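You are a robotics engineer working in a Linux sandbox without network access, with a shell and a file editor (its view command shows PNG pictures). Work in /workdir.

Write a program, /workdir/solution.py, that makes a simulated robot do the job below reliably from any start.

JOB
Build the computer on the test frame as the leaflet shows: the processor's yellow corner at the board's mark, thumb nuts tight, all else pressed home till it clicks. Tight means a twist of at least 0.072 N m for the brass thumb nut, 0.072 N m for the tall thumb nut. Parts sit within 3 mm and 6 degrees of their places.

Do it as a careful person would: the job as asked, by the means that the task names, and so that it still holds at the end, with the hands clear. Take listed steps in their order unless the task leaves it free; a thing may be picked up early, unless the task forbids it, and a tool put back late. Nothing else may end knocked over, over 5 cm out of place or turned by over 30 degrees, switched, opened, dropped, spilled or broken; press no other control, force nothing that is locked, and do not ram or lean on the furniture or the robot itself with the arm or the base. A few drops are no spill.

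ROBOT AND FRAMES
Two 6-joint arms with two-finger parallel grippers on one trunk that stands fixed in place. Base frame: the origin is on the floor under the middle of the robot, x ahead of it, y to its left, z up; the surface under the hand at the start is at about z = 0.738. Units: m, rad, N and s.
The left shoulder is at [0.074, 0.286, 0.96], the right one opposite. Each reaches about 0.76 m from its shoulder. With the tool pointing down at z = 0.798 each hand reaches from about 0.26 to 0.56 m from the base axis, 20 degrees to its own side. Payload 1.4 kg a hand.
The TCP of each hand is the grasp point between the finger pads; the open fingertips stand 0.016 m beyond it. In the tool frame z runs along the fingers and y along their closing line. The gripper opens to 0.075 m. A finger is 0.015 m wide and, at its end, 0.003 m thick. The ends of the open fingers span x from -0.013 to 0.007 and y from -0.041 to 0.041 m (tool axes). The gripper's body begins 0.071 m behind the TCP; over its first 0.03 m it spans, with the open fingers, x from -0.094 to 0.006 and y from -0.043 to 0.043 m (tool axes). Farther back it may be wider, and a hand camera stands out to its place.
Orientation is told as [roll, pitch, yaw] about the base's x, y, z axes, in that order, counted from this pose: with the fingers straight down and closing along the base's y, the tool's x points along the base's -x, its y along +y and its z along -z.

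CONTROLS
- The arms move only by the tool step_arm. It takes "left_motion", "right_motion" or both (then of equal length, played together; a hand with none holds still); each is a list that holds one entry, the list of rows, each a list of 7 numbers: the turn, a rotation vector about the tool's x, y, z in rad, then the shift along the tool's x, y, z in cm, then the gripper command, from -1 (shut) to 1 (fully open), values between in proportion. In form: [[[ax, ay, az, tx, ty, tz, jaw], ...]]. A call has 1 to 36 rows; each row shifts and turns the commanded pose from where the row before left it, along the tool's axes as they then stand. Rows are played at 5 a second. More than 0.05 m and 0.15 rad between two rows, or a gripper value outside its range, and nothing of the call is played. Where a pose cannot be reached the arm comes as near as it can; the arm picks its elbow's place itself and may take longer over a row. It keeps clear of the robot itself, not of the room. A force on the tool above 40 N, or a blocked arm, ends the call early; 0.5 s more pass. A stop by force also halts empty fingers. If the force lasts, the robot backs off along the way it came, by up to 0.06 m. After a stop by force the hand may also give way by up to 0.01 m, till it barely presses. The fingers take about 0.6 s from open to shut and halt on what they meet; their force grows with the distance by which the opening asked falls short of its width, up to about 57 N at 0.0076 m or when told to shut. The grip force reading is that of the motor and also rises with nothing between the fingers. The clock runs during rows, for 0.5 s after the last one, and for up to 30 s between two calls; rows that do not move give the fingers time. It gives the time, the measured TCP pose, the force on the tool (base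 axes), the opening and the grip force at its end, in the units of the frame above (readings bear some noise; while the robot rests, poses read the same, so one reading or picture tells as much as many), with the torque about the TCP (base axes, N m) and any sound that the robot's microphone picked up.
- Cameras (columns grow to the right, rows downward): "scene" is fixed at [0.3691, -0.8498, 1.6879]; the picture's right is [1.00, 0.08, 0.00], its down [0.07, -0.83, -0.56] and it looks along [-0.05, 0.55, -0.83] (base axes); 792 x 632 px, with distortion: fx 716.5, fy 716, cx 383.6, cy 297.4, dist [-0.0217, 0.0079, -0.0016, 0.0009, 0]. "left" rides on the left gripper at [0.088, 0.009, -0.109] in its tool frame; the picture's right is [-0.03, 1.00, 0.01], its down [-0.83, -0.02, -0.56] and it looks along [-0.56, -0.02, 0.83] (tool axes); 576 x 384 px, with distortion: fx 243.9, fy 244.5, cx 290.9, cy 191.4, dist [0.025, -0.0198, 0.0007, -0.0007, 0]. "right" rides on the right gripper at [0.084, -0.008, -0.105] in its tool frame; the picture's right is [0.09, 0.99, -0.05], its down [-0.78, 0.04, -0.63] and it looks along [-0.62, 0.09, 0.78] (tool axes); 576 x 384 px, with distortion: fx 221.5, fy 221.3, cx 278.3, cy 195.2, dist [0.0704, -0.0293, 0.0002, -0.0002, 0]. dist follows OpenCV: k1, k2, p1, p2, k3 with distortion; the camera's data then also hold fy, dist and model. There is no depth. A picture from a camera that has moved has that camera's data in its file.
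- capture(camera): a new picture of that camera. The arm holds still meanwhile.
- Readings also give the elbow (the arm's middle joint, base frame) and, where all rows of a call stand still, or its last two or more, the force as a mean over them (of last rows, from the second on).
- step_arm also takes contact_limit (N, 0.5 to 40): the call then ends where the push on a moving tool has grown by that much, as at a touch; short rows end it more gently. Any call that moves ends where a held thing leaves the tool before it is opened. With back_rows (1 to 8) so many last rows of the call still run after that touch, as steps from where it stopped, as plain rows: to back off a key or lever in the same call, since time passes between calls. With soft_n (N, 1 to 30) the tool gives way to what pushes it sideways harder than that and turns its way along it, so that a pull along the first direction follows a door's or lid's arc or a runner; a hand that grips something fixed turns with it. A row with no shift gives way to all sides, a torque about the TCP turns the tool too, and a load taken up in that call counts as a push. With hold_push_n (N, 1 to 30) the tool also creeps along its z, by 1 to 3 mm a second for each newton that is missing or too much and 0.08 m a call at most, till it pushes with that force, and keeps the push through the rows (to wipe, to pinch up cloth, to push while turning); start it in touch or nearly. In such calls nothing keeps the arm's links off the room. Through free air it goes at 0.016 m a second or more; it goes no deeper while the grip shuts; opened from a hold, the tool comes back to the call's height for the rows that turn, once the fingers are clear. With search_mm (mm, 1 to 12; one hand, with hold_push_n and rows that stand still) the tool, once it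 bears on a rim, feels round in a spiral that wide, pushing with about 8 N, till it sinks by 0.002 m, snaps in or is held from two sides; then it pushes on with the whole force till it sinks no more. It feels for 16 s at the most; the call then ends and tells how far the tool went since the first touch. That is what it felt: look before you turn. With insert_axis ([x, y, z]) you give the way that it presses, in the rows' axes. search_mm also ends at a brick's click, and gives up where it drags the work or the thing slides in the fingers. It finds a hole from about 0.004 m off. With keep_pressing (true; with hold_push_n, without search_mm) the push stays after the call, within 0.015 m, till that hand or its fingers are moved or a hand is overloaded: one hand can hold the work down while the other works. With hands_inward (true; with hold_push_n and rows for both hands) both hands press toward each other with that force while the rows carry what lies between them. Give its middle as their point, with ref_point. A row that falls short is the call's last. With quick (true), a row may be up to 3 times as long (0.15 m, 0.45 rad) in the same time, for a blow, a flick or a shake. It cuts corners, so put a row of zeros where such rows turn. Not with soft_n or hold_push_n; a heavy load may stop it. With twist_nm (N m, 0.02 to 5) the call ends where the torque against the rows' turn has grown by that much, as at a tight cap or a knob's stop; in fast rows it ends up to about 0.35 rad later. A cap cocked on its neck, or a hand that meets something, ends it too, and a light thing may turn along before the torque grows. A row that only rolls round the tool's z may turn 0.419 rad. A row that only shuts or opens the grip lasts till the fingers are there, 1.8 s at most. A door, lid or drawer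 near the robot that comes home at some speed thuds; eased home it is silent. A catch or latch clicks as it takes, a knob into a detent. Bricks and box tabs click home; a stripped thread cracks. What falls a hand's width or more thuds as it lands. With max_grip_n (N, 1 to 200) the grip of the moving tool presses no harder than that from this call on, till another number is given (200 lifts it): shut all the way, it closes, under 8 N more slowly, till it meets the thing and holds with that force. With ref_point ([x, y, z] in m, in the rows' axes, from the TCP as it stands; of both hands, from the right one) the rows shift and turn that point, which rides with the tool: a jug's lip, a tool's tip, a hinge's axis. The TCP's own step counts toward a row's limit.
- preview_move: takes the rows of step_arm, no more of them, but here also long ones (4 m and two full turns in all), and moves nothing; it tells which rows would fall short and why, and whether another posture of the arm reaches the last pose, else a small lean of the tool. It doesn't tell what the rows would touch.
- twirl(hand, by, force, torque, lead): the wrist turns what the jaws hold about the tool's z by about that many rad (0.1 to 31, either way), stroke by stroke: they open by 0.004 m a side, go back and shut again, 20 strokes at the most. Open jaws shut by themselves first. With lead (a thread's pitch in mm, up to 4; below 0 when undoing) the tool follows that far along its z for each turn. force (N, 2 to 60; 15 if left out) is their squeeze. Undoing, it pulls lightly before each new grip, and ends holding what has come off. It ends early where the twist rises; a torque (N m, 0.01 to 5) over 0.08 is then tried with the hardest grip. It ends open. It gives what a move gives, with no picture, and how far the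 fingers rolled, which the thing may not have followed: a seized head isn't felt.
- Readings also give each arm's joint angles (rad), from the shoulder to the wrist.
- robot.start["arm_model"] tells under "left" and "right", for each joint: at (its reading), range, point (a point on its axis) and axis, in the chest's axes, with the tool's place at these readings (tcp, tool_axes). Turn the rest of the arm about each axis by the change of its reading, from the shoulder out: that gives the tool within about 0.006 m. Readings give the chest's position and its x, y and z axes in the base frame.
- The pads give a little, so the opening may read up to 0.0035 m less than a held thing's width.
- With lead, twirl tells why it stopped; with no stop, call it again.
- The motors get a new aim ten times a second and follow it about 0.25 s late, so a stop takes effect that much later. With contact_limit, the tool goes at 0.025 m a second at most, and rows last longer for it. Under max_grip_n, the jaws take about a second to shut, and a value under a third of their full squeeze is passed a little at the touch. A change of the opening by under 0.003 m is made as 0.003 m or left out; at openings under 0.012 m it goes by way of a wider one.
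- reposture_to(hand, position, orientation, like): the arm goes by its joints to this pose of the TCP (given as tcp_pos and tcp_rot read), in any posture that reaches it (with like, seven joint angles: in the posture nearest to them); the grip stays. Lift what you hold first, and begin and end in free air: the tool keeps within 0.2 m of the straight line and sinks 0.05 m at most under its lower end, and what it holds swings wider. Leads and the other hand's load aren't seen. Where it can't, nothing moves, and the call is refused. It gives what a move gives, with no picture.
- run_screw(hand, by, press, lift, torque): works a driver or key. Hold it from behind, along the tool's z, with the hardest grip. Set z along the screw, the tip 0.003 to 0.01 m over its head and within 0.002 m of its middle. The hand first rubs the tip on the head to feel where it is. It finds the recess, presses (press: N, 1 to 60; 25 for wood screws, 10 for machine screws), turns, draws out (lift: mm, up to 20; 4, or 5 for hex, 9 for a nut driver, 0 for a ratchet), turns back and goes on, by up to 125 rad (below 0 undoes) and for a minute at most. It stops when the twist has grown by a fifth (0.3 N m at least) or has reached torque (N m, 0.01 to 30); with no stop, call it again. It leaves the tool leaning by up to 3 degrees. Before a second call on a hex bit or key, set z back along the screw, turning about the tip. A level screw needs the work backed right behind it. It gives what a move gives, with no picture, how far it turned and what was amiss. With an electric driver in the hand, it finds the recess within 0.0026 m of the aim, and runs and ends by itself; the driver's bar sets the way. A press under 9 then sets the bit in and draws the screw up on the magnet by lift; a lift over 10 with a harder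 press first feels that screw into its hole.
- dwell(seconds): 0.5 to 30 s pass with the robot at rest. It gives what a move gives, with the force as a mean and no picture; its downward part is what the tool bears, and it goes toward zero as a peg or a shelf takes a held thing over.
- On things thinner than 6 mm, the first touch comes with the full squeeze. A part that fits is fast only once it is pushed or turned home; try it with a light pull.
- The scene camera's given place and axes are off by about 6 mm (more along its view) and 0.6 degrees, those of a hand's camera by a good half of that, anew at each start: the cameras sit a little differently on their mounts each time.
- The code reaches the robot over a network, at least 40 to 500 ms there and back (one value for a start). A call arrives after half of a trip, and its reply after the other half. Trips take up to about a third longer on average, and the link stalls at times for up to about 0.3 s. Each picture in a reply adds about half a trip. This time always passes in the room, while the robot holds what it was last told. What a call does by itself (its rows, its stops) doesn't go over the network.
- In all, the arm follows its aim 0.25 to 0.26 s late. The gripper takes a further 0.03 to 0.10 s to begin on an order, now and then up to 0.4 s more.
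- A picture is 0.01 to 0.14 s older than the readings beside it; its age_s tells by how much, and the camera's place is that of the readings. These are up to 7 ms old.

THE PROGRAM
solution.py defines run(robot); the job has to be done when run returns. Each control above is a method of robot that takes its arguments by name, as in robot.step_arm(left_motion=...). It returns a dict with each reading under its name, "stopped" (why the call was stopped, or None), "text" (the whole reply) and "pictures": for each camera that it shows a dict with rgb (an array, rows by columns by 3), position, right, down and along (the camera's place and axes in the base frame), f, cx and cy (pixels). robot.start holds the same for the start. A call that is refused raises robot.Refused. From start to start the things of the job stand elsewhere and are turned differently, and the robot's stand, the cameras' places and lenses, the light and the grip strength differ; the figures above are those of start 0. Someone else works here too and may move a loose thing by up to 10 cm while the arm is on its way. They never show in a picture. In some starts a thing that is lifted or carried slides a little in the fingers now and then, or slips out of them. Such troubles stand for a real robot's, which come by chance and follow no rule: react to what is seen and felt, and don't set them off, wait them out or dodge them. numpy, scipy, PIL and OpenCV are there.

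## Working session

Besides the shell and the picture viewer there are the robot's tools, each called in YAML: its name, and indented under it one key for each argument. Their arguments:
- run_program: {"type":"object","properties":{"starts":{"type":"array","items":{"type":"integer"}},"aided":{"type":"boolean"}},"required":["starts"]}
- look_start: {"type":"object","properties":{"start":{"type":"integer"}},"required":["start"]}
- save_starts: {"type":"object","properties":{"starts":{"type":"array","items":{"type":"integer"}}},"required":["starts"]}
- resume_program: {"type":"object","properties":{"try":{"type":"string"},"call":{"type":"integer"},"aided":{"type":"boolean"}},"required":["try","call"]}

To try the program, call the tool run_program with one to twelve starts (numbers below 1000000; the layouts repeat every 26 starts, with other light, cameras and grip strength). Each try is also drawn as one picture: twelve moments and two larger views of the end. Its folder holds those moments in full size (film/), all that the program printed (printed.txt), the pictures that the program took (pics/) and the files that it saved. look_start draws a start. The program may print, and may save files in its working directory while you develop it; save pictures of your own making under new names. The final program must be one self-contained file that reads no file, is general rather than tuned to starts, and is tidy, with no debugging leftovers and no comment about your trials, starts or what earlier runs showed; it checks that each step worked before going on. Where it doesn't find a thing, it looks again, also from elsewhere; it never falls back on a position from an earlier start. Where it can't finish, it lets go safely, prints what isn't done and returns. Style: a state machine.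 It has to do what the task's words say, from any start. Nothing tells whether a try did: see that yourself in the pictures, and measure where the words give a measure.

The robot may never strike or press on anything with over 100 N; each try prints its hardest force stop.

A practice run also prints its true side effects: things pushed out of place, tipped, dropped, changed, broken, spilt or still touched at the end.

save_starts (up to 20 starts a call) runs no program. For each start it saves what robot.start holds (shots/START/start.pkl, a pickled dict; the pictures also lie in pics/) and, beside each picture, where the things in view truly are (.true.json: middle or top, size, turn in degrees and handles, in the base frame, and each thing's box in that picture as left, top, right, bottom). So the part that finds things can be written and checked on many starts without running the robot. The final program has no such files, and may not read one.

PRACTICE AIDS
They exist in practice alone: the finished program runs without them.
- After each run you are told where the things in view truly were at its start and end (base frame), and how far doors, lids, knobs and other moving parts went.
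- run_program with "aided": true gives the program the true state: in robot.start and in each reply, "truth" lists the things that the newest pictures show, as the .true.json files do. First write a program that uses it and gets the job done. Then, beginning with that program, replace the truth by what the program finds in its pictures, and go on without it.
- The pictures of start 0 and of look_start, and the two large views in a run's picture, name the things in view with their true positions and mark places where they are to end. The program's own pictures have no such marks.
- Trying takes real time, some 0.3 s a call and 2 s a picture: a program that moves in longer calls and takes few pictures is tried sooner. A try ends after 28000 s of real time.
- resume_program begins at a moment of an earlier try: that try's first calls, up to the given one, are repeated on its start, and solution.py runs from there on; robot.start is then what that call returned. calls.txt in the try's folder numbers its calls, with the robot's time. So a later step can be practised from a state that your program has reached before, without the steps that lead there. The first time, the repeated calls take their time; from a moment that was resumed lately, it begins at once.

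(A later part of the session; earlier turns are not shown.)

```bash
cd /workdir && cat src/j_transfer.py && cat src/c_parts.py
```

```text
# ---------------------------------------------------------------------------------------------
# Choosing hand and grasp, and where to set a part down when one grasp cannot do it all
# ---------------------------------------------------------------------------------------------

STAND_OFF, ARMS_LENGTH, LEG_COST = 0.035, 0.07, 2.5
ORIENTATIONS = Rotation.from_quat(np.random.default_rng(0).normal(size=(1500, 4))).as_matrix()
SLIDES = np.array([shift(distance * way[:3, 0]) @ turn(2, angle * DEG) for distance in (0, 0.018, 0.034, 0.06, 0.09, 0.12, 0.16)
                   for way in yaws(12 if distance else 1) for angle in (0, -10, 10, -20, 20, -35, 35, -50, 50)])


def backed_off(poses, distance=STAND_OFF):
    """Where a hand comes from to take hold, and goes to after letting go: back along the fingers, and up."""
    return shift(distance * unit(UP - poses[..., :3, 2])) @ poses


def gape(world, grasp, skew=0.0):
    """How far the jaws open to pass over a part that is skewed against them by some angle."""
    return min(round(grasp.width * world.size / np.cos(skew) + 0.022 * np.tan(skew) + 0.009, 3), FULL_OPENING)


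class Leg:
    """What one hand does with a part. It takes the part turned some way round, with the hand off the grasp by a
    misfit. It brings the part to a station, to a meeting with the other hand's grasp, or some way round to its seat.
    With no grasp, it draws the part to a station from the pose `touch`."""

    def __init__(self, arm, grasp, turned=UPRIGHT, misfit=UPRIGHT):
        self.arm, self.grasp, self.turned, self.misfit = arm, grasp, turned, misfit
        self.station = self.meeting = self.taker = self.way = self.touch = None


class Grips:
    """The cost of holding a part with each arm and grasp, for any poses of the part."""

    def __init__(self, world, thing, grasps=None):
        self.world, self.thing, self.grasps = world, thing, grasps or thing.kind.grasps
        self.tools = np.array([grasp.tool(world.size) for grasp in self.grasps])
        if isinstance(thing.parent, Arm):
            self.tools[self.grasps.index(thing.grasp)] = inverse(thing.pose.T)
        self.clutter = Clutter.around(world, but=[thing])
        self.clutter.level = np.clip(apply(thing.T, thing.shape.corners)[:, 2].min(), world.level - 0.003, world.level)
        own = np.array([[grasp.cost + thing.failures[arm.hand, grasp] for grasp in self.grasps] for arm in world.arms])
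        self.own = self.by_clearance(self.tools[None], own[None], Clutter(-np.inf, [(np.eye(4), thing.shape.blocks)]))[0]

    def by_reach(self, hands):
        """Costs by pose, arm and grasp, of hand poses given by pose and grasp."""
        lean, slant = angle_from_up(-hands[..., :3, 2]), abs(hands[..., 2, 1])
        costs = np.stack([np.where((lean < 1.2) & (slant < 0.65), lean ** 2 + 4 * slant, np.inf)] * 2, 1) + self.own
        for a, arm in enumerate(self.world.arms):
            for height in (0, 0.025):
                p, g = np.nonzero(np.isfinite(costs[:, a]))
                room = arm.room(raised(hands[p, g], height))
                costs[p, a, g] += np.where(room > 0.03, 5 * np.maximum(0.25 - room, 0), np.inf)
        return costs

    def by_clearance(self, hands, costs, clutter, skew=0.0):
        """These costs, raised where the hand comes close to clutter."""
        costs, openings = costs.copy(), np.array([gape(self.world, grasp, skew) for grasp in self.grasps])
        for (a, arm), opening in itertools.product(enumerate(self.world.arms), np.unique(openings)):
            balls = hand_balls(arm, opening)
            balls[:, 3] += 0.03 * np.maximum(-balls[:, 2], 0)
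            pairs = np.argwhere(np.isfinite(costs[:, a]) & (openings == opening))
            for p, g in (batch.T for batch in np.array_split(pairs, len(pairs) // 1000 + 1)):
                gap = clutter.gap(hands[p, g], balls, 0.002)
                if clutter is self.clutter:
                    gap = np.minimum(gap, clutter.gap(backed_off(hands[p, g], 0.02), balls, 0.002))
                costs[p, a, g] += np.where(gap > -0.001, 400 * (0.002 - gap), np.inf)
        return costs

    def at(self, T):
        """Costs by arm and grasp of holding the part in a pose, and the ways round that cost least."""
        hands = (T @ self.thing.kind.turns)[:, None] @ self.tools
        costs = self.by_clearance(hands, self.by_reach(hands), self.clutter)
        return costs.min(0), self.thing.kind.turns[costs.argmin(0)]

    def taking(self):
        """Like at(), for the part as it lies, with the misfits that the closing jaws put right."""
        hands = (self.thing.T @ self.thing.kind.turns)[:, None] @ self.tools
        bites = shift(np.array([grasp.bite for grasp in self.grasps]))
        pivots, wide = shift((hands @ bites)[..., :3, 3]), np.array([grasp.width > 0.025 for grasp in self.grasps])
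        best, turned, misfits = np.full(self.own.shape, np.inf), *np.zeros((2, *self.own.shape, 4, 4))
        if isinstance(self.thing.parent, Arm):
            best[self.world.arms.index(self.thing.parent), self.grasps.index(self.thing.grasp)] = 0
            return best, turned + UPRIGHT, misfits + UPRIGHT
        for skew, side in itertools.product(np.arange(0, 36 if self.thing.parent is self.world.table else 1, 7) * DEG, (1, -1)):
            skewed = pivots @ turn(2, side * skew) @ inverse(pivots) @ hands
            costs = self.by_reach(skewed) + 12 * skew + np.where(wide & (skew > 0.3), np.inf, 0)
            costs = self.by_clearance(skewed, np.where(costs < best, costs, np.inf), self.clutter, skew)
            better, way = costs.min(0) < best, costs.argmin(0)
            best[better], turned[better] = costs.min(0)[better], self.thing.kind.turns[way][better]
            misfits[better] = (inverse(hands) @ skewed)[way, np.arange(len(wide))][better]
        return best, turned, misfits


def free_spots(world, thing, shunned=()):
    """Places on the table with room for a part, spread out, the roomiest first. shunned: circles to keep out of."""
    spots = np.array(list(itertools.product(np.arange(0.2, 0.66, 0.02), np.arange(-0.6, 0.61, 0.02), [world.level + 0.01])))
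    clutter, chart = Clutter.around(world, but=[thing]), world.chart
    clutter.level = -np.inf
    room = np.minimum(clutter.gap(shift(spots), np.zeros((1, 4)), 0.2), chart.to_edge[chart.cells(spots)])
    for middle, radius in shunned:
        room = np.minimum(room, norm(spots[:, :2] - middle[:2]) - radius)
    room = np.minimum(room - thing.shape.radius, 0.06) - 0.02 * norm(spots[:, :2] - (0.36, 0))
    chosen = []
    for spot in spots[np.argsort(-room)[:(room > 0.012).sum()]]:
        if all(norm(spot - other) > 0.03 + 0.15 * norm(spot[:2] - (0.36, 0)) for other in chosen):
            chosen.append(spot)
    return np.array(chosen[:16]).reshape(-1, 3)


def stations(world, thing, shunned=()):
    """Poses in which a part may be set down on the table."""
    shape, poses = thing.shape, []
    for spot, rest in itertools.product(free_spots(world, thing, shunned), thing.kind.rests[list(thing.kind.stable)]):
        height = world.level - ((shape.corners - shape.middle) @ rest[2, :3]).min()
        ways = yaws(12)[:max(12 // len(thing.kind.turns), 1) if rest[2, 2] > 0.9 else 12]
        poses += list(shift((*spot[:2], height)) @ ways @ rest @ shift(-shape.middle))
    return [T for T in poses if thing.parent is not world.table or astray(thing.T, T @ thing.kind.turns).min() > 0.3]


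@functools.cache
def passing_costs(world, kind):
    """Costs, by the left hand's grasp and the right hand's, of passing a part from one to the other."""
    tools = np.array([grasp.tool(world.size) for grasp in kind.grasps])
    openings = np.array([gape(world, grasp) for grasp in kind.grasps])
    facing = tools[:, :3, 2] @ tools[:, :3, 2].T
    gaps = np.zeros_like(facing)
    for left, right in itertools.product(np.unique(openings), repeat=2):
        blocks, balls = np.vstack([Shape(finger_solids(left)).blocks, HAND_BLOCKS[1:]]), hand_balls(world.arms[1], right)
        balls[:, 3] += 0.15 * np.maximum(-balls[:, 2], 0)
        for g in np.flatnonzero(openings == left):
            others = (openings == right) & (facing[g] < 0.6)
            gaps[g, others] = Clutter(-np.inf, [(tools[g], blocks)]).gap(tools[others], balls, 0.012)
    return np.where(gaps > 0.003, LEG_COST + 150 * (0.012 - gaps) + (facing + 0.2) ** 2, np.inf)


def meeting(world, thing, grasps):
    """A pose in the air, over the table if may be, in which the left and the right hand can hold a part with these grasps."""
    places = [(x, y, world.level + z) for x in (0.3, 0.37, 0.44) for y in (-0.1, 0, 0.1) for z in (0.15, 0.2)]
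    poses = (shift(places)[:, None] @ pose(ORIENTATIONS, np.zeros((len(ORIENTATIONS), 3))) @ shift(-thing.shape.middle)).reshape(-1, 4, 4)
    over_table, clutter = world.chart.to_edge[world.chart.cells(np.array(places))], Clutter.around(world, but=[thing])
    costs = np.repeat(15 * np.maximum(0.06 - over_table, 0), len(ORIENTATIONS))
    for arm, grasp in zip(world.arms, grasps):
        hands = poses @ grasp.tool(world.size)
        room = np.minimum(arm.room(hands), arm.room(hands @ shift((0, 0, -ARMS_LENGTH))))
        costs += np.where(room > 0.15, 4 * np.maximum(0.5 - room, 0), np.inf) + (1 + (hands @ arm.mount.T)[:, 2, 2]) ** 2
    for k in np.argsort(costs)[:min(np.isfinite(costs).sum(), 40)]:
        if all(clutter.gap(poses[k] @ grasp.tool(world.size) @ shift([(0, 0, 0), (0, 0, -ARMS_LENGTH)]), hand_balls(arm, 0.03)).min() > 0.025
               for arm, grasp in zip(world.arms, grasps)):
            return poses[k], costs[k]
    return None, np.inf


class Route:
    """The cheapest way to bring a part to a pose. Where circles are shunned, it first goes to a station outside them.

    A hold is an arm with a grasp, numbered arm by arm. The hold changes at stations on the table or from hand to
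    hand; each such change is checked in full only once it is part of the cheapest way."""

    def __init__(self, world, thing, goal, shunned=()):
        self.world, self.thing, self.shunned, self.grips = world, thing, shunned, Grips(world, thing)
        self.taking, self.turned, self.misfits = self.grips.taking()
        self.ending, self.ways = self.grips.at(goal)
        steepness = np.array([max(abs(grasp.lean) - 0.7, 0) for grasp in self.grips.grasps])
        self.count, self.ending = len(steepness), 1.5 * self.ending + 20 * thing.kind.clicks * steepness ** 2
        if isinstance(thing.parent, Arm) and thing.failures[thing.parent.hand, thing.grasp] >= 2:
            self.ending[self.taking == 0] += 4 * LEG_COST
        roundabout = shunned or not (self.taking + self.ending).min() < self.taking.min() + self.ending.min() + LEG_COST
        self.places = stations(world, thing, shunned) if roundabout else []
        turns = thing.kind.turns[::len(thing.kind.turns) // 12 or 1]
        self.holding = np.array([self.grips.by_reach((T @ turns)[:, None] @ self.grips.tools).min(0).ravel() for T in self.places]
                                + [np.full(2 * self.count, np.inf)])
        self.passing = np.full((2 * self.count, 2 * self.count), np.inf)
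        if roundabout and thing.kind.handed:
            costs = passing_costs(world, thing.kind) + (self.grips.own[0][:, None] + self.grips.own[1]) / 4
            self.passing[:self.count, self.count:], self.passing[self.count:, :self.count] = costs, costs.T
            self.passing[np.tile([grasp.bite[2] > TIP * MM for grasp in self.grips.grasps], 2)] += 3 * LEG_COST
        self.station_ways, self.meetings = {}, {}

    def cheapest(self):
        """The holds of the cheapest way, each with the station at which it ends, if at any."""
        onward, choices = self.ending.ravel(), []
        for legs_before in (3, 2, 1, 0):
            leaving = self.holding + onward
            options = self.holding + leaving.min(1)[:, None] + LEG_COST
            if legs_before or not self.shunned:
                options = np.vstack([options, self.passing + onward[:, None], self.ending.ravel()])
            onward = options.min(0)
            choices.insert(0, (options.argmin(0), leaving.argmin(1)))
        hold, way = (self.taking.ravel() + onward).argmin(), []
        self.cost = self.taking.ravel()[hold] + onward[hold]
        for chosen, leavers in choices if np.isfinite(self.cost) else ():
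            station = chosen[hold] if chosen[hold] < len(self.holding) else None
            way.append((hold, station))
            hold = chosen[hold] - len(self.holding) if station is None else leavers[station]
            if hold == 2 * self.count:
                return way
        return way + [(hold, None)] if way else []

    def checked(self, way):
        """Whether all changes of hold on a way have been checked. If not, the first that was not is checked now."""
        for (hold, station), (after, _) in zip(way, way[1:] + [(None, None)]):
            if station is not None and station not in self.station_ways:
                costs, ways = self.grips.at(self.places[station])
                self.holding[station], self.station_ways[station] = costs.ravel(), ways.reshape(-1, 4, 4)
                return False
            if station is None and after is not None and (hold, after) not in self.meetings:
                T, cost = meeting(self.world, self.thing, [self.grips.grasps[k % self.count] for k in sorted((hold, after))])
                self.meetings[hold, after] = self.meetings[after, hold] = T
                self.passing[[hold, after], [after, hold]] += max(cost - 1.5, 0) / 2
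                return False
        return True

    def first_leg(self):
        way = self.cheapest()
        while not self.checked(way):
            way = self.cheapest()
        if not way:
            return None
        (hold, station), grasps = way[0], self.grips.grasps
        a, g = divmod(hold, self.count)
        self.thing.note = '%.1f ' % self.cost + ''.join('LR'[k // self.count] + '%.0f' % (grasps[k % self.count].lean / DEG) + str((grasps[k % self.count].point * 1e3).round().astype(int).tolist()).replace(' ', '') + ('=' if s is None else '_') for k, s in way) + ('~%.0f' % (norm(to_twist(self.misfits[a, g])[:3]) / DEG)).replace('~0', '')  #DBG
        leg = Leg(self.world.arms[a], grasps[g], self.turned[a, g], self.misfits[a, g])
        if station is not None:
            leg.station = self.places[station] @ self.station_ways[station][hold]
        elif len(way) > 1:
            leg.meeting, leg.taker = self.meetings[hold, way[1][0]], grasps[way[1][0] % self.count]
        else:
            leg.way = self.ways[a, g]
        return leg


def astray(home, T):
    """How far pose(s) of a thing are from where it first stood, as a share of what may remain at the end."""
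    moved = to_twist(inverse(home) @ T)
    return np.maximum(norm(moved[..., :3]) / (30 * DEG), norm(moved[..., 3:]) / 0.05)


def clear_slides(world, thing, poses):
    """Whether a thing, with all that it carries, can slide to each of some poses; and the clutter that stays behind."""
< truncated lines 242-288 >
...ay))
        clear = clear_slides(world, thing, moves @ thing.T)[0]
        if not clear.any():
            continue
        move = moves[clear][-1]
        gain = 40 * move[:3, 3] @ back - 0.3 * min(grips.at(move @ thing.T)[0].min(), 7)
        for tip in tips:
            hands = shift((thing.middle * (1, 1, 0) - np.outer(behind, way))[:, None] + np.outer(heights, UP)) @ tip
            hands = hands[np.arange(len(behind)), (part.gap(hands, balls, 0.001) > 0).argmax(1)]
            ledges = np.maximum.accumulate(hands[:, 2, 3]) - hands[:, 2, 3]
            passage = shift(np.outer((0, 0.5, 1), move[:3, 3]))[:, None] @ raised(hands, 0.002)
            usable = (arm.room(passage).min(0) > 0.02) & (grips.clutter.gap(passage, balls).min(0) > 0.002)
            merits = np.where(usable, gain + 500 * np.minimum(ledges, 0.008) - 20 * behind + tip[2, 2] ** 2, -np.inf)
            if merits.max() > best_merit:
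                best, best_merit = Leg(arm, None), merits.max()
                best.station, best.touch = move @ thing.T, hands[merits.argmax()]
                best.note = move[:2, 3] * 1e3, behind[merits.argmax()] * 1e3, ledges[merits.argmax()] * 1e3, angle_from_up(-tip[:3, 2]) / DEG, arm.room(best.touch) * 1e3  #DBG
    trace('drag', *best.note if best else ())  #DBG
    return best


# ---------------------------------------------------------------------------------------------
# The kit: how each part looks (mm at full size, standing as it is built in) and how it is held
# ---------------------------------------------------------------------------------------------

CORNERS = [(-1, -1), (1, -1), (1, 1), (-1, 1)]
STUDS = [(-78, -78), (78, -78), (78, 78), (-78, 56)]
POSTS = [(-50, 12), (40, 12)]


def frame_solids():
    solids = [box(105, 99.5, (8.1, 13.2), "slate"), box(45, (89.2, 97.3), film(13.2), "yellow")]
    for (x, y), (a, b) in zip(STUDS, CORNERS):
        solids += [rod(x, y, 3.6, (13.2, 25.2), "brass"), rod(x, y, (1.5, 1.1), (25.2, 35.5), "steel", 6),
                   rod(90 * a, 85 * b, 9, (0, 8.1), "black", 8)]
    return solids


def board_solids():
    solids = [box(85, 85, (0, 1.6), "green"),
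              box(44.8, (63.5, 85), (1.6, 31.2), "mirror"), box(44.8, (63.5, 85), film(31.2), "steel"),
              box(about(-5, 23.4), about(12, 23.4), (1.6, 4.5), "white"),
              box(about(-5, 17), about(12, 17), film(4.5), "gold"),
              prism([(-37, -20), (-28, -20), (-37, -11)], film(1.6), "yellow"),
              box(about(68.5, 2.8), about(16, 15), (1.6, 6.3), "white"),
              box(about(-73, 3.7), about(2, 23.2), (1.6, 8.4), "white"),
              box(about(-73, 1), about(2, 20.5), film(8.4), "black"),
              box(7.8, about(-78, 4), (1.6, 13.3), "mirror"), box(7.8, about(-78, 4), film(13.3), "steel"),
              box(6.3, about(-78, 2.5), film(13.3, 2), "mirror")]
    solids += [box(68.3, about(y, 3.8), (1.6, 8.3), "black") for y in (-36, -60)]
    solids += [rod(-4.3 + 10.55 * k, 52.1, 2.6, (1.6, 7.5), "steel", 8) for k in range(-3, 4)]
    for x, y in POSTS:
        solids += [rod(x, y, 4, (1.6, 12.5), "black"), rod(x, y, 1.5, (12.5, 24.5), "steel", 6)]
    for a, b in CORNERS:
        solids += [box((-5 + a * 13.1, -5 + a * 23.4), (12 + b * 20.6, 12 + b * 23.4), (4.5, 7.1), "white"),
                   box((-5 + a * 20.6, -5 + a * 23.4), (12 + b * 13.1, 12 + b * 20.6), (4.5, 7.1), "white")]
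    return solids


def nut_solids(length, material):
    return [rod(0, 0, 5.8, (0, 1.7), material), rod(0, 0, 4.15, (1.7, length - 11), material),
            rod(0, 0, 6.5, (length - 11, length), material), rod(0, 0, 1.7, (-0.02, length + 0.02), "shade", 8)]


def processor_solids():
    return [box(20, 20, (0, 1.6), "green"), box(16.85, 16.85, (1.6, 4.3), "mirror"),
            box(16.85, 16.85, film(4.3), "steel"),
            prism([(-15.8, -15.8), (-7, -15.8), (-15.8, -7)], film(4.3, 2), "yellow")]


def storage_solids():
    solids = [box(6.35, 16.6, (0, 4.8), "black"), box(11, 30, (4.8, 6.5), "green"), box(11, 28, (6.5, 8.3), "copper")]
    return solids + [box(about(5 * k, 1), 28, (8.3, 14.5), "copper") for k in range(-2, 3)]


def sink_solids():
    solids = [box(19, 19, (0, 7), "steel"), box(30.3, 30, (7, 30.3), "mirror"), box(30.3, 30, film(30.3), "fins")]
    solids += [rod(25 * a, 25 * b, (1.6, 1), (30.3, 36), "steel", 6) for a, b in CORNERS]
    for a in (-1, 1):
        solids += [box((19 * a, 53 * a), 7.8, (4.8, 6.4), "steel"), rod(45 * a, 0, 2.1, film(6.4), "shade", 8)]
    return solids


def fan_solids():
    return [box(30, 30, (0, 14), "black"), rod(0, 0, 27, film(14), "blades", 16), rod(0, 0, 11, film(14, 2), "orange")]


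def guard_solids():
    solids = [box(30, 30, (5.4, 10), "white"), box(26.5, 26.5, film(10), "shade"),
              box(1, 26.5, film(10, 10), "white"), box(26.5, 1, film(10, 10), "white")]
    for k, radius in enumerate((26, 20, 13.5, 7)):
        solids += [rod(0, 0, radius + 1, film(10, 2 * k + 2), "white", 20),
                   rod(0, 0, radius - 1, film(10, 2 * k + 3), "shade", 20)]
    for a, b in CORNERS:
        solids += [box((20.5 * a, 26.5 * a), (20.5 * b, 26.5 * b), film(10, 10), "white"),
                   rod(25 * a, 25 * b, (0.9, 1.5), (0, 5.4), "white", 6)]
    return solids


def memory_solids():
    return [box(66.7, 0.6, (0, 29.6), "green"), box(64, 3.45, (7, 31.5), "red"),
            box((-65, 7), 0.62, (0.3, 3.5), "gold"), box((10, 65), 0.62, (0.3, 3.5), "gold"),
            box((-58, -19.5), (-3.47, -3.45), (10, 26.5), "white")]


def card_solids():
    solids = [box(0.7, 34, (7.1, 46.2), "blue"), box(3.85, (-16, 6.4), (20.2, 42), "black"),
              box(5.9, (17.3, 34.9), (14.2, 30.1), "steel")]
    for start, end in ((-20, -10.2), (-7.8, 20)):
        solids += [box(0.7, (start, end), (0, 7.1), "blue"), box(0.72, (start + 1, end - 1), (0.6, 4.1), "gold")]
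    return solids


def stick_solids():
    return [box(6, 2.25, (0, 11), "steel"), box(8.05, 3.85, (11, 43), "yellow")]


def tray_solids():
    return [box(78, 48.2, (0, 3.5), "grey"), box(68.6, about(39, 4.5), (3.5, 9.7), "grey"),
            box(68.6, about(6, 4.5), (3.5, 9.7), "grey"),
            box(about(-33.2, 25), about(-31.3, 4.7), (3.5, 9.7), "grey"), box(about(-33.2, 21), about(-31.3, 0.9), film(9.7), "black"),
            box(about(47.5, 10), about(-31.3, 6), (3.5, 12.3), "grey"), box(about(47.5, 6.3), about(-31.3, 2.5), film(12.3), "black")]


def carrier_solids():
    """Round, so as to cover the square carrier however it is turned under the processor."""
    return [rod(0, 0, 38, (0, 2.6), "black"), rod(0, 0, 18, (2.6, 11.1), "black")]


def shoulder_bar_solids():
    return [box((0, 155), about(80 * k, 40), (790, 850), "finger") for k in range(-5, 6)]


def finger_solids(opening):
    rings = [(14, -4.4, 6.6, 0, 2.5), (0, -16, 7.3, -0.1, 4.6), (-14, -28, 7.3, 0.6, 7.2), (-43, -70, 6.6, 4, 20)]
    solids = []
    for side in (-1, 1):
        corners = [[(x, side * (opening / MM / 2 + y), z) for x, y in ((x0, y0), (x1, y0), (x1, y1), (x0, y1))]
                   for z, x0, x1, y0, y1 in rings]
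        solids += [Solid(a, b, "finger") for a, b in zip(corners, corners[1:])]
    return solids


def palm_solids(opening):
    """Roughly, what else of a hand may hide things."""
    half = opening / MM / 2
    roots = [box((-90, 8), (side * (half - 1), side * (half + 28)), (-75, -39), "finger") for side in (-1, 1)]
    return roots + [box((-98, 8), 46, (-210, -58), "finger")]


class Grasp:
    """The jaws close on a point of the part. bite is where that point lies in the tool's axes: toward the corner
    of the fingertips that is lowest as the part is taken, standing or lying."""

    def __init__(self, point, closing, width, depth, lean, cost, lying):
        self.point, self.width, self.lean, self.cost = np.array(point) * MM, width * MM, lean, cost
        tipping = lean - lying * np.copysign(np.pi / 2, lean)
        self.bite = np.array([np.clip(2.7 * tipping, -1, 1) * (depth - 3) / 2 * (depth >= TIP) - 0.5, 0, depth]) * MM
        self.hand = closing @ turn(1, np.pi - lean) @ shift(-self.bite)

    def tool(self, scale):
        return shift(self.point * scale) @ self.hand


def pinch(points, closings, width, depth, leans=range(-60, 61, 10), cost=0.0, lying=False):
    """Grasps from either side. A lean above zero lowers the camera; the first point is the best."""
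    return [Grasp(point, closing @ side, width, depth, lean * DEG, cost + norm(np.subtract(point, points[0])) / 25, lying)
            for point in points for closing in closings for side in yaws(2) for lean in leans]


UPRIGHT, OVERTURNED = np.eye(4), turn(0, np.pi)
ON_X_FACES = [turn(1, -np.pi / 2), turn(1, np.pi / 2)]
ON_Y_FACES = [turn(0, -np.pi / 2), turn(0, np.pi / 2)]
ALONG_X, ALONG_Y, ALONG_Z = [turn(2, np.pi / 2)], [np.eye(4)], [turn(0, np.pi / 2)]
ACROSS_Z = [turn(2, np.pi / 2) @ turn(0, np.pi / 2)]
DEEP, MIDWAY, TIP, VERY_TIP, END = 4, 10, 12, 14, 16
ALL_ROUND, FINE = range(-140, 141, 10), range(-55, 56, 5)


class Kind:
    """A sort of part.

    turns: in how many ways round it fits its seat. lookalikes: turns about its middle that hardly change its
    outline. rests: how it is laid out; tumbles: how else it may lie after a fall; stable: the numbers of those
    of both in which it may be set down. perch: how high its holder keeps it (mm); wobble: how far it may tilt
    as it lies (degrees). squeeze: grip force (N). mouth: how far above its seat it meets its guides (mm).
    handed: whether it is thin and may pass from hand to hand. weight: in N, where it makes an arm sag.
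    deck: the height of a broad face on which a fallen part may come to lie (mm).
    """

    def __init__(self, name, solids, grasps=(), turns=1, lookalikes=(), rests=(UPRIGHT,), tumbles=(), stable=(0,),
                 perch=0.0, wobble=0.5, squeeze=30, mouth=0.0, clicks=True, handed=False, weight=0.0, deck=0.0):
        self.name, self.shape, self.grasps, self.stable = name, Shape(solids), list(grasps), stable
        self.turns, self.rests, self.usual_rests = yaws(turns), np.array([*rests, *tumbles]), len(rests)
        self.lookalikes = shift(self.shape.middle) @ np.array([UPRIGHT, *lookalikes]) @ shift(-self.shape.middle)
        self.perch, self.wobble, self.squeeze, self.mouth = perch * MM, wobble, squeeze, mouth * MM
        self.clicks, self.handed, self.weight, self.deck = clicks, handed, weight, deck * MM
        self.presses = pinch([(0, 0, self.shape.high[2] / MM)], yaws(24)[:12], 0, END, range(-30, 61, 10), 3 * handed)
        self.presses += [grasp for grasp in self.grasps if handed and norm(grasp.point[:2]) < 0.01]


def nut_kind(name, length, material):
    head = [(0, 0, length - 5.5)]
    grasps = (pinch(head, ALONG_Y, 12.8, MIDWAY, range(-30, 31, 10)) + pinch(head, ALONG_Y, 12.8, TIP, range(-135, 136, 5), 0.2, True)
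              + pinch([(0, 0, length / 2)], ALONG_Z, length, TIP, [0], 0.6))
    return Kind(name, nut_solids(length, material), grasps, turns=24, lookalikes=[OVERTURNED],
                rests=[ON_X_FACES[0], UPRIGHT], tumbles=[OVERTURNED], stable=(0, 1), wobble=1.5, squeeze=20, mouth=9,
                clicks=False)


FRAME = Kind("test frame", frame_solids(), [grasp for x, y in STUDS for grasp in pinch([(x, y, 20)], yaws(16)[:8], 7.2, MIDWAY)],
             lookalikes=yaws(4)[1:], wobble=0.05, squeeze=57, weight=2.6, deck=13.2)
BOARD = Kind("mainboard", board_solids(),
             pinch([(x, 74.2, 21) for x in (0, -30, 30)], ALONG_Y, 21.5, DEEP)
             + pinch([(x, -36, 6) for x in (0, -30, 30, -55, 55)], ALONG_Y, 7.6, TIP, cost=1.5)
             + [grasp for x, y in POSTS for grasp in pinch([(x, y, 8.5)], yaws(16)[:8], 8, MIDWAY, cost=2)],
             wobble=0.05, squeeze=57, mouth=10.3, clicks=False, weight=2.6, deck=3)
BRASS_NUT = nut_kind("brass thumb nut", 20, "brass")
TALL_NUT = nut_kind("tall thumb nut", 36, "black")
PROCESSOR = Kind("processor", processor_solids(), pinch([(x, 0, 1.4) for x in (0, -8, 8)], ALONG_Y, 40, VERY_TIP)
                 + pinch([(0, y, 1.4) for y in (0, -8, 8)], ALONG_X, 40, VERY_TIP),
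                 lookalikes=yaws(4)[1:], perch=11.2, squeeze=15, mouth=2.6, clicks=False)
STORAGE = Kind("storage module", storage_solids(), pinch([(0, y, 10.5) for y in (0, -20, 20)], ALONG_X, 22, MIDWAY)
               + pinch([(0, 0, 10)], ALONG_Y, 60, MIDWAY, cost=0.5), turns=2, mouth=4.5)
SINK = Kind("heat sink", sink_solids(), pinch([(0, 0, 22)], ALONG_X + ALONG_Y, 60.4, DEEP)
            + [grasp for way in yaws(4)[:2] for x in (-22, 22)
               for grasp in pinch(apply(way, [(x, 0, 23)]), [way], 60.4, MIDWAY, FINE, 1)],
            turns=2, squeeze=40, mouth=10.8, clicks=False, weight=1.0)
FAN = Kind("cooling fan", fan_solids(), pinch([(x, 0, 8.5) for x in (0, -12, 12, -24, 24)], ALONG_Y, 60, MIDWAY, FINE),
           turns=4, mouth=5.7)
GUARD = Kind("fan guard", guard_solids(), pinch([(x, 0, 8) for x in (0, -12, 12, -24, 24)], ALONG_Y, 60, VERY_TIP, FINE),
             turns=4, squeeze=20, mouth=5.4)
MEMORY = Kind("memory module", memory_solids(), pinch([(x, 0, 23) for x in (0, -25, 25)], ALONG_Y, 6.9, DEEP)
              + pinch([(x, 0, 25) for x in (0, -45, 45, -58, 58)], ALONG_Y, 6.9, MIDWAY, range(-65, 66, 10), 0.2)
              + [grasp for x in (-48, 48) for grasp in pinch([(x, 0, 15.7)], ACROSS_Z, 31.5, VERY_TIP, ALL_ROUND, 3, True)]
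              + [grasp for x in (-45, 45) for grasp in pinch([(x, 0, 19)], ALONG_Y, 6.9, DEEP, [-130, -110, -90, -70, 70, 90, 110, 130], 1)],
              lookalikes=yaws(2)[1:], tumbles=ON_Y_FACES, stable=(), perch=3.5, squeeze=40, mouth=6, handed=True)
STICK = Kind("boot stick", stick_solids(), pinch([(0, 0, 33)], ALONG_Y, 7.7, DEEP) + pinch([(0, 0, 33)], ALONG_X, 16.1, DEEP)
             + pinch([(0, 0, z) for z in (37, 14)], ALONG_X, 16.1, VERY_TIP, ALL_ROUND, 0.5, True),
             turns=2, tumbles=ON_Y_FACES[:1], stable=(0, 1), perch=3.5, mouth=10, handed=True)
CARD = Kind("network card", card_solids(), pinch([(0, -4, 34)], ALONG_X, 7.7, DEEP) + pinch([(0, -5, 36)], ALONG_X, 7.7, MIDWAY, cost=0.2)
            + [grasp for x in (-4, 4) for grasp in pinch([(x, 26.1, 22.1)], ALONG_Y + ALONG_Z, 16.8, VERY_TIP, ALL_ROUND, 1, True)],
            lookalikes=[turn(1, np.pi)], rests=ON_X_FACES, stable=(0, 1), wobble=5, mouth=6.5, handed=True)
TRAY = Kind("slotted stand", tray_solids(), pinch([(-33.2, -31.3, 7)], ALONG_X, 50, VERY_TIP, FINE)
            + pinch([(-33.2, -31.3, 7)], ALONG_Y, 9.4, VERY_TIP, cost=0.5) + pinch([(47.5, -31.3, 8)], ALONG_X, 20, VERY_TIP, FINE, 1),
            lookalikes=yaws(2)[1:], wobble=0.05, squeeze=40, deck=5)
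CARRIER = Kind("chip carrier", carrier_solids())
SHOULDER_BAR = Shape(shoulder_bar_solids())
NUTS = (BRASS_NUT, TALL_NUT)
KIT = [FRAME, BOARD, GUARD, CARD, FAN, STORAGE, SINK, TRAY, MEMORY, MEMORY, STICK, PROCESSOR, CARRIER,
       *[BRASS_NUT] * 4, *[TALL_NUT] * 2]
```

```bash
cd /workdir && cat dev/run.py dev/stub_nonuts.py dev/why.py dev/pic.py dev/plan.py; cat tools/build.py tools/sub.py tools/mk.sh
```

```text
"""runs the state machine with logs, overlays and checkpoints"""
import sys; sys.path[:0]=['/workdir/dev','/workdir/tools']
from h import *
import glob,json
class Proxy:
    def __init__(s,r,n=0): s.r=r; s.n=n; s.start=r.start; s.Refused=r.Refused; s.clock=r.start['clock']; s.truth=[]; s.peak=0
    def __getattr__(s,k):
        def f(**kw):
            s.n+=1; rep=getattr(s.r,k)(**kw); s.clock=rep.get('clock',s.clock)
            if k=='capture': s.truth=rep.get('truth',[]); print(s.n,json.dumps([[t['name'],t['centre'],t.get('yaw'),t.get('tilt')] for t in s.truth]),file=open('truth.txt','a'))
            else:
                x=[l[:200] for l in rep['text'].split('\n') if l and not l.startswith(('left_','right_','clock','chest','left joints','right joints','stops so far'))]
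                if x: print('   !!',s.n,x)
            return rep
        return f
def trace(*a): print('  ',*[x.round(1) if isinstance(x,np.ndarray) else '%.1f'%x if isinstance(x,float) else x for x in a],flush=True)
core.trace=trace; P=None
real_look,real_track=World.look,World.track
def look(w,arm):
    v=real_look(w,arm); v.n=P.n; return v
def track(w,v,t,*a,**k):
    r=real_track(w,v,t,*a,**k)
    v.log=getattr(v,'log',[])+[f'{t.kind.name[:5]}'+(' -' if r is None else f'{"" if r else " NO"} q{w.last[0].quality*100:.0f} s{w.last[1]:.0f}')]; w.view=v; return r
real_inspect=core.inspect
def logged(w,arm,things):
    v=w.view; print(f'     #{v.n}',arm.hand[0],'; '.join(v.log),flush=True)
    cv2.imwrite(f'o{v.n:03d}.jpg',draw(w,v,[t for t in things if t.found]))
def inspect(w,arm,*things):
    r=real_inspect(w,arm,*things); logged(w,arm,things); return r
core.logged=logged
World.look,World.track,core.inspect=look,track,inspect
real_take=Arm.take
def take_(a,rep):
    real_take(a,rep)
    if hasattr(a,'command') and P: c=joints_for(a.hand,a.command)[0]; i=lambda v:' '.join('%d'%x for x in (v*1e3).round()); print(P.n,a.hand[0],'q',i(a.q),'| lag',i(c-a.q),'| bias',i(a.bias),'| op %.1f F'%(a.opening*1e3),*rep[a.hand+'_force'],file=open('moves.txt','a'))
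Arm.take=take_
class Pk(pickle.Pickler):
    def persistent_id(s,o):
        if isinstance(o,Kind): return ('k',o.name)
        if isinstance(o,Grasp): return next(('g',k.name,(k.grasps+k.presses).index(o)) for k in KIT if o in k.grasps+k.presses)
        if isinstance(o,Proxy): return ('r',)
        if isinstance(o,(View,Fit)): return ('n',)
class Un(pickle.Unpickler):
    def persistent_load(s,p):
        if p[0]=='r': return P
        if p[0]=='n': return None
        k=next(k for k in KIT if k.name==p[1]); return k if p[0]=='k' else (k.grasps+k.presses)[p[2]]
DEFAULTS=dict(wobble=.5,calls=0,synced=-99,balked=[],seated=False,hint=None,stopped=False,home=None,wound=0,weight=0.,load_middle=np.zeros(3))
def restore(path):
    b,s=Un(open(path,'rb')).load()
    for a in b.world.arms:
        if hasattr(a,'wood'): a.woods=[a.wood]*10
    return b,s
def drive(robot,hook=None,verbose=True):
    global P
    P=Proxy(robot); t0=time.time()
    if type(robot).__name__=='Mock' and hasattr(robot,'ck_'):
        b,state=restore(robot.ck_); robot.w=b.world
        for a in b.world.arms: robot.T[a.hand]=a.command
        for o in b.world.things+b.world.arms+b.seats+[b]:
            for k,v in DEFAULTS.items(): o.__dict__.setdefault(k,v)
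    elif robot.start['clock']>1:
        c=robot.start['clock']; q=robot.start['left_joint angles']+robot.start['right_joint angles']; best=None
        for f in glob.glob('/workdir/runs/*/ck.txt'):
            for l in open(f):
                n,ck,*qq=map(float,l.split()); d=abs(np.array(qq)-q).max()*100+abs(ck-c)*.02
                if best is None or d<best[0]: best=d,f.replace('ck.txt',f'ck{int(n)}.pkl'),int(n)
        print('resume',best); b,state=restore(best[1]); P.n=best[2]
        for o in b.world.things+b.world.arms+b.seats+[b]:
            for k,v in DEFAULTS.items(): o.__dict__.setdefault(k,v)
    else: b,state=Builder(P),State.SURVEY
    try:
        while state is not State.DONE:
            for a in b.world.arms: a.reply={k:v for k,v in a.reply.items() if k!='pictures'}
            if not os.path.exists(f'ck{P.n}.pkl') and (robot.start['clock']<=1 or P.n>best[2]):
                Pk(open(f'ck{P.n}.pkl','wb')).dump((b,state))
                print(P.n,P.clock,*np.concatenate([np.insert(a.q*JOINT_SIGNS[a.hand]+JOINT_ZEROS,2,0) for a in b.world.arms]).round(4),file=open('ck.txt','a'))
            if hook: state=hook(b,state) or state
            if state is State.DONE: break
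            print(f'@{P.n} t{P.clock:.0f} real{time.time()-t0:.0f} {state.name}',b.thing.kind.name if b.thing and state is not State.CHOOSE else '',getattr(b.thing,'note','') if state is State.TAKE else '',flush=True)
            was=state; state=b.step(state)
            if was is State.FIND and b.thing.parent: print('   found',(b.thing.middle*1e3).round(),'up',b.thing.T[2,:3].round(1),'w%.2f c%.0f'%(b.thing.weight,b.thing.certainty))
            if was is State.SURVEY: print('   scale %.3f'%b.world.size,'missing',[t.kind.name for t in b.world.things if not t.parent])
    except Exception: traceback.print_exc(file=sys.stdout)
    print(f'END @{P.n} t{P.clock:.0f} real{time.time()-t0:.0f}','\n'*2500)
def layout_of(robot):
    from truth import truth
    c=lambda T:np.array([t['centre'][:2] for t in T if t['name']=='test frame']).ravel()
    return min(range(26),key=lambda n:abs(c(truth(n))-c(robot.start['truth'])).sum())
def plan_hook(only=None,stop=(),loose=(),limit=7):
    """only: numbers of the seats to do; loose: seats whose nuts are not tightened"""
    def hook(b,state):
        if state is State.SURVEY and only is not None:
            for k,s in enumerate(b.seats[:max(only)]): s.done|=k not in only
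        if only is not None and b.seats[max(only)].done and max(only)<15: return State.DONE
        if state is State.TIGHTEN and b.seats.index(b.seat) in loose: b.seat.tight=True; b.seat.wound=12; return State.CHECK
        if state in stop or b.seat.setbacks>=limit and state is not State.RECOVER: return State.DONE
    return hook
import sys; sys.path[:0]=['/workdir/dev']
from run import *
def run(robot): drive(robot,plan_hook([0,5,6,7,10,11,12,13,14,15]))
import sys; sys.path[:0]=['/workdir/dev']
from replay import *
def why_travel(w,arm,goal):
    clutter, balls, start = Clutter.around(w, arm), load_balls(w, arm), arm.T
    print('ends',clutter.gap(np.array([start, goal]), balls),start[:3,3],goal[:3,3],arm.angles(start).round(2),arm.angles(goal).round(2),'other',w.other(arm).T[:3,3])
    bulge=np.clip(2 - abs(np.linspace(-2, 2, 25)), 0, 1)[:, None]; names=['trunk']+[t.kind.name for t in w.known() if t.parent is not arm]+['hand','arm']
    for tuck, height in itertools.product((0, 0.14), w.level + np.array([0, 0.14])):
        up, over = lifted(arm, start, height), lifted(arm, goal, height)
        across = arm.pose_at(np.linspace(arm.angles(up), arm.angles(over), 25))
        across = arm.nearest(shift(tuck * bulge * inward(arm, across)) @ across)
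        g=clutter.gap(across, balls); k=g.argmin()
        print(tuck,round(height,2),k,round(g[k]*1e3),'chart',round(Clutter(-9,[],w.chart).gap(across[k],balls)*1e3),[(names[i],round(x*1e3)) for i,G in enumerate(clutter.groups) for x in [Clutter(-9,[G]).gap(across[k],balls)] if x<.02])
def chart_im(w,s=3):
    c=w.chart; im=np.zeros((*c.SHAPE,3),np.uint8); im[c.to_edge>0]=(90,150,190); im[c.to_strange<0]=(0,0,255)
    for t in w.known(): cv2.circle(im,tuple(int(x) for x in c.cells(t.middle)[::-1]),1,(255,255,255) if t.kind is not TRAY else (255,0,0),-1)
    return cv2.resize(im[20:130,30:190][::-1,::-1],None,fx=s,fy=s,interpolation=0)
def why_route(w,t,T):
    r=Route(w,t,T); G=r.grips; H=(T@t.kind.turns)[:,None]@G.tools; c=G.by_reach(H)
    print('taking',r.taking.min(1),'ending',r.ending.min(1),'by reach',c.min((0,2)),'places',len(r.places),'r',remoteness(T),'leg',r.first_leg() and t.note)
    names=['trunk']+[o.kind.name for o in w.known([t])]
    for p,a,g in np.argwhere(np.isfinite(c))[np.argsort(c[np.isfinite(c)])][:6]:
        gr=G.grasps[g]; balls=hand_balls(w.arms[a],gape(w,gr))
        print('LR'[a],round(gr.lean/DEG),gr.point*1e3,gr.width,'%.1f take %.1f'%(c[p,a,g],r.taking[a,g]),'chart',round(Clutter(-9,[],w.chart).gap(H[p,g],balls)*1e3),[(names[i],round(x*1e3,1)) for i,GG in enumerate(G.clutter.groups) for x in [float(Clutter(-9,[GG]).gap(H[p,g],balls))] if x<.002])
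import sys; sys.path[:0]=['/workdir/dev','/workdir/tools']
import json,glob
import run as R
from run import *
def rundir(r): return sorted(glob.glob(f'/workdir/runs/*{r}' if '_' in str(r) else f'/workdir/runs/*_start{r}'))[-1]
def pic(r,call):
    d=rundir(r); caps=[int(l.split()[0]) for l in open(d+'/calls.txt') if 'capture' in l]; k=caps.index(call)+1
    fs=sorted((f for f in glob.glob(f'{d}/pics/*.png') if '/000_' not in f),key=lambda f:int(os.path.basename(f).split('_')[0])); f=fs[k-1-(len(caps)-len(fs))]
    p=json.load(open(f[:-4]+'.json')); p['rgb']=cv2.imread(f)[:,:,::-1]; p['hand']=f[:-4].split('_')[-1]; return p
def ck(r,n): return restore(f'{rundir(r)}/ck{n}.pkl')[0]
def opening(r,call,hand):
    o=None
    for l in open(rundir(r)+'/moves.txt'):
        w=l.split()
        if int(w[0])<call and w[1]==hand[0]: o=float(w[w.index('op')+1])*MM
    return o
import sys; sys.path[:0]=['/workdir/dev']
from reach import *
SEATS=[(BOARD,(0,0,0))]+[(BRASS_NUT,(*s,1.6)) for s in STUDS]+[(PROCESSOR,(-5,12,4.5)),(STORAGE,(68.5,16,2)),(SINK,(-5,12,8.9))]+[(TALL_NUT,(*s,15.4)) for s in POSTS]+[(FAN,(-5,12,39.2)),(GUARD,(-5,12,48.2)),(MEMORY,(0,-36,2)),(MEMORY,(0,-60,2)),(STICK,(0,-78,2)),(CARD,(-73,2,2))]
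def fake_chart(w):
    c=Chart.__new__(Chart); P=np.vstack([apply(t.T,t.shape.corners) for t in w.known()]); top=cv2.fillConvexPoly(np.zeros(c.SHAPE,np.uint8),cv2.convexHull(np.int32(np.transpose(c.cells(P))[:,::-1])),1)
    c.to_edge=(cv2.distanceTransform(cv2.dilate(top,np.ones((7,7))),cv2.DIST_L2,5)-.5)*.01; c.to_strange=np.ones(c.SHAPE); w.chart=c
if __name__=='__main__':
  for n in map(int,sys.argv[1:]):
    w=world(n); fake_chart(w); F=w.of_kind(FRAME)[0]; done=[]; o=[]; t0=time.time()
    for kind,p in SEATS:
        goal=F.T@w.sized(np.add(p,(0,0,25.2))).T; c=[t for t in w.of_kind(kind) if t.parent and t not in done]
        if not c or kind is MEMORY: continue
        t=min(c,key=lambda t:norm(t.middle-(goal[:3,3] if kind is not MEMORY else 0))); leg=Route(w,t,goal).first_leg(); o.append(kind.name[:3]+' '+(t.note if leg else 'NONE' +('(take)' if not np.isfinite(Grips(w,t).taking()[0].min()) else '')))
        if leg and float(t.note.split()[0])<5: o.pop()
        t.attach(w.table,w.belief.certain(goal)); done.append(t)
    print(n,'%.0fs'%(time.time()-t0),'studs',[int(100*min(norm((F.T@w.sized((*s,0)).T)[:2,3]-SHOULDER[h][:2]) for h in SHOULDER)) for s in STUDS],'; '.join(o),flush=True)
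import glob,re
doc=open('/workdir/src/doc.txt').read()
text=doc+''.join(l for f in sorted(glob.glob('/workdir/src/[a-z]_*.py')) for l in open(f) if not l.rstrip().endswith('#DBG'))
open('/workdir/solution.py','w').write(text); compile(text,'solution.py','exec')
print(len(text.split('\n')),'lines',re.findall(r'\btrace\(.|logged|\.note|\.last\b|DBG',text.replace('np.trace','')))
def sub(f,a,b,n=1):
    f=f if '/' in f else __import__('glob').glob(f'/workdir/src/{f}_*.py')[0]
    s=open(f).read(); assert a in s,(f,a); open(f,'w').write(s.replace(a,b,n))
#!/bin/bash
python /workdir/dev/mock.py $1 t 2>&1 | grep "slide \|drag \|Trace\|Error\|:\|END\|stroke . [4-9][0-9]" | cut -c1-110 | tr -s ' ' | uniq -c | tr -s ' ' | sed 's/^ 1 //' | head -14 | tr '\n' '|' | sed "s/^/$1: /"; echo; rm -rf /tmp/mock$1
```

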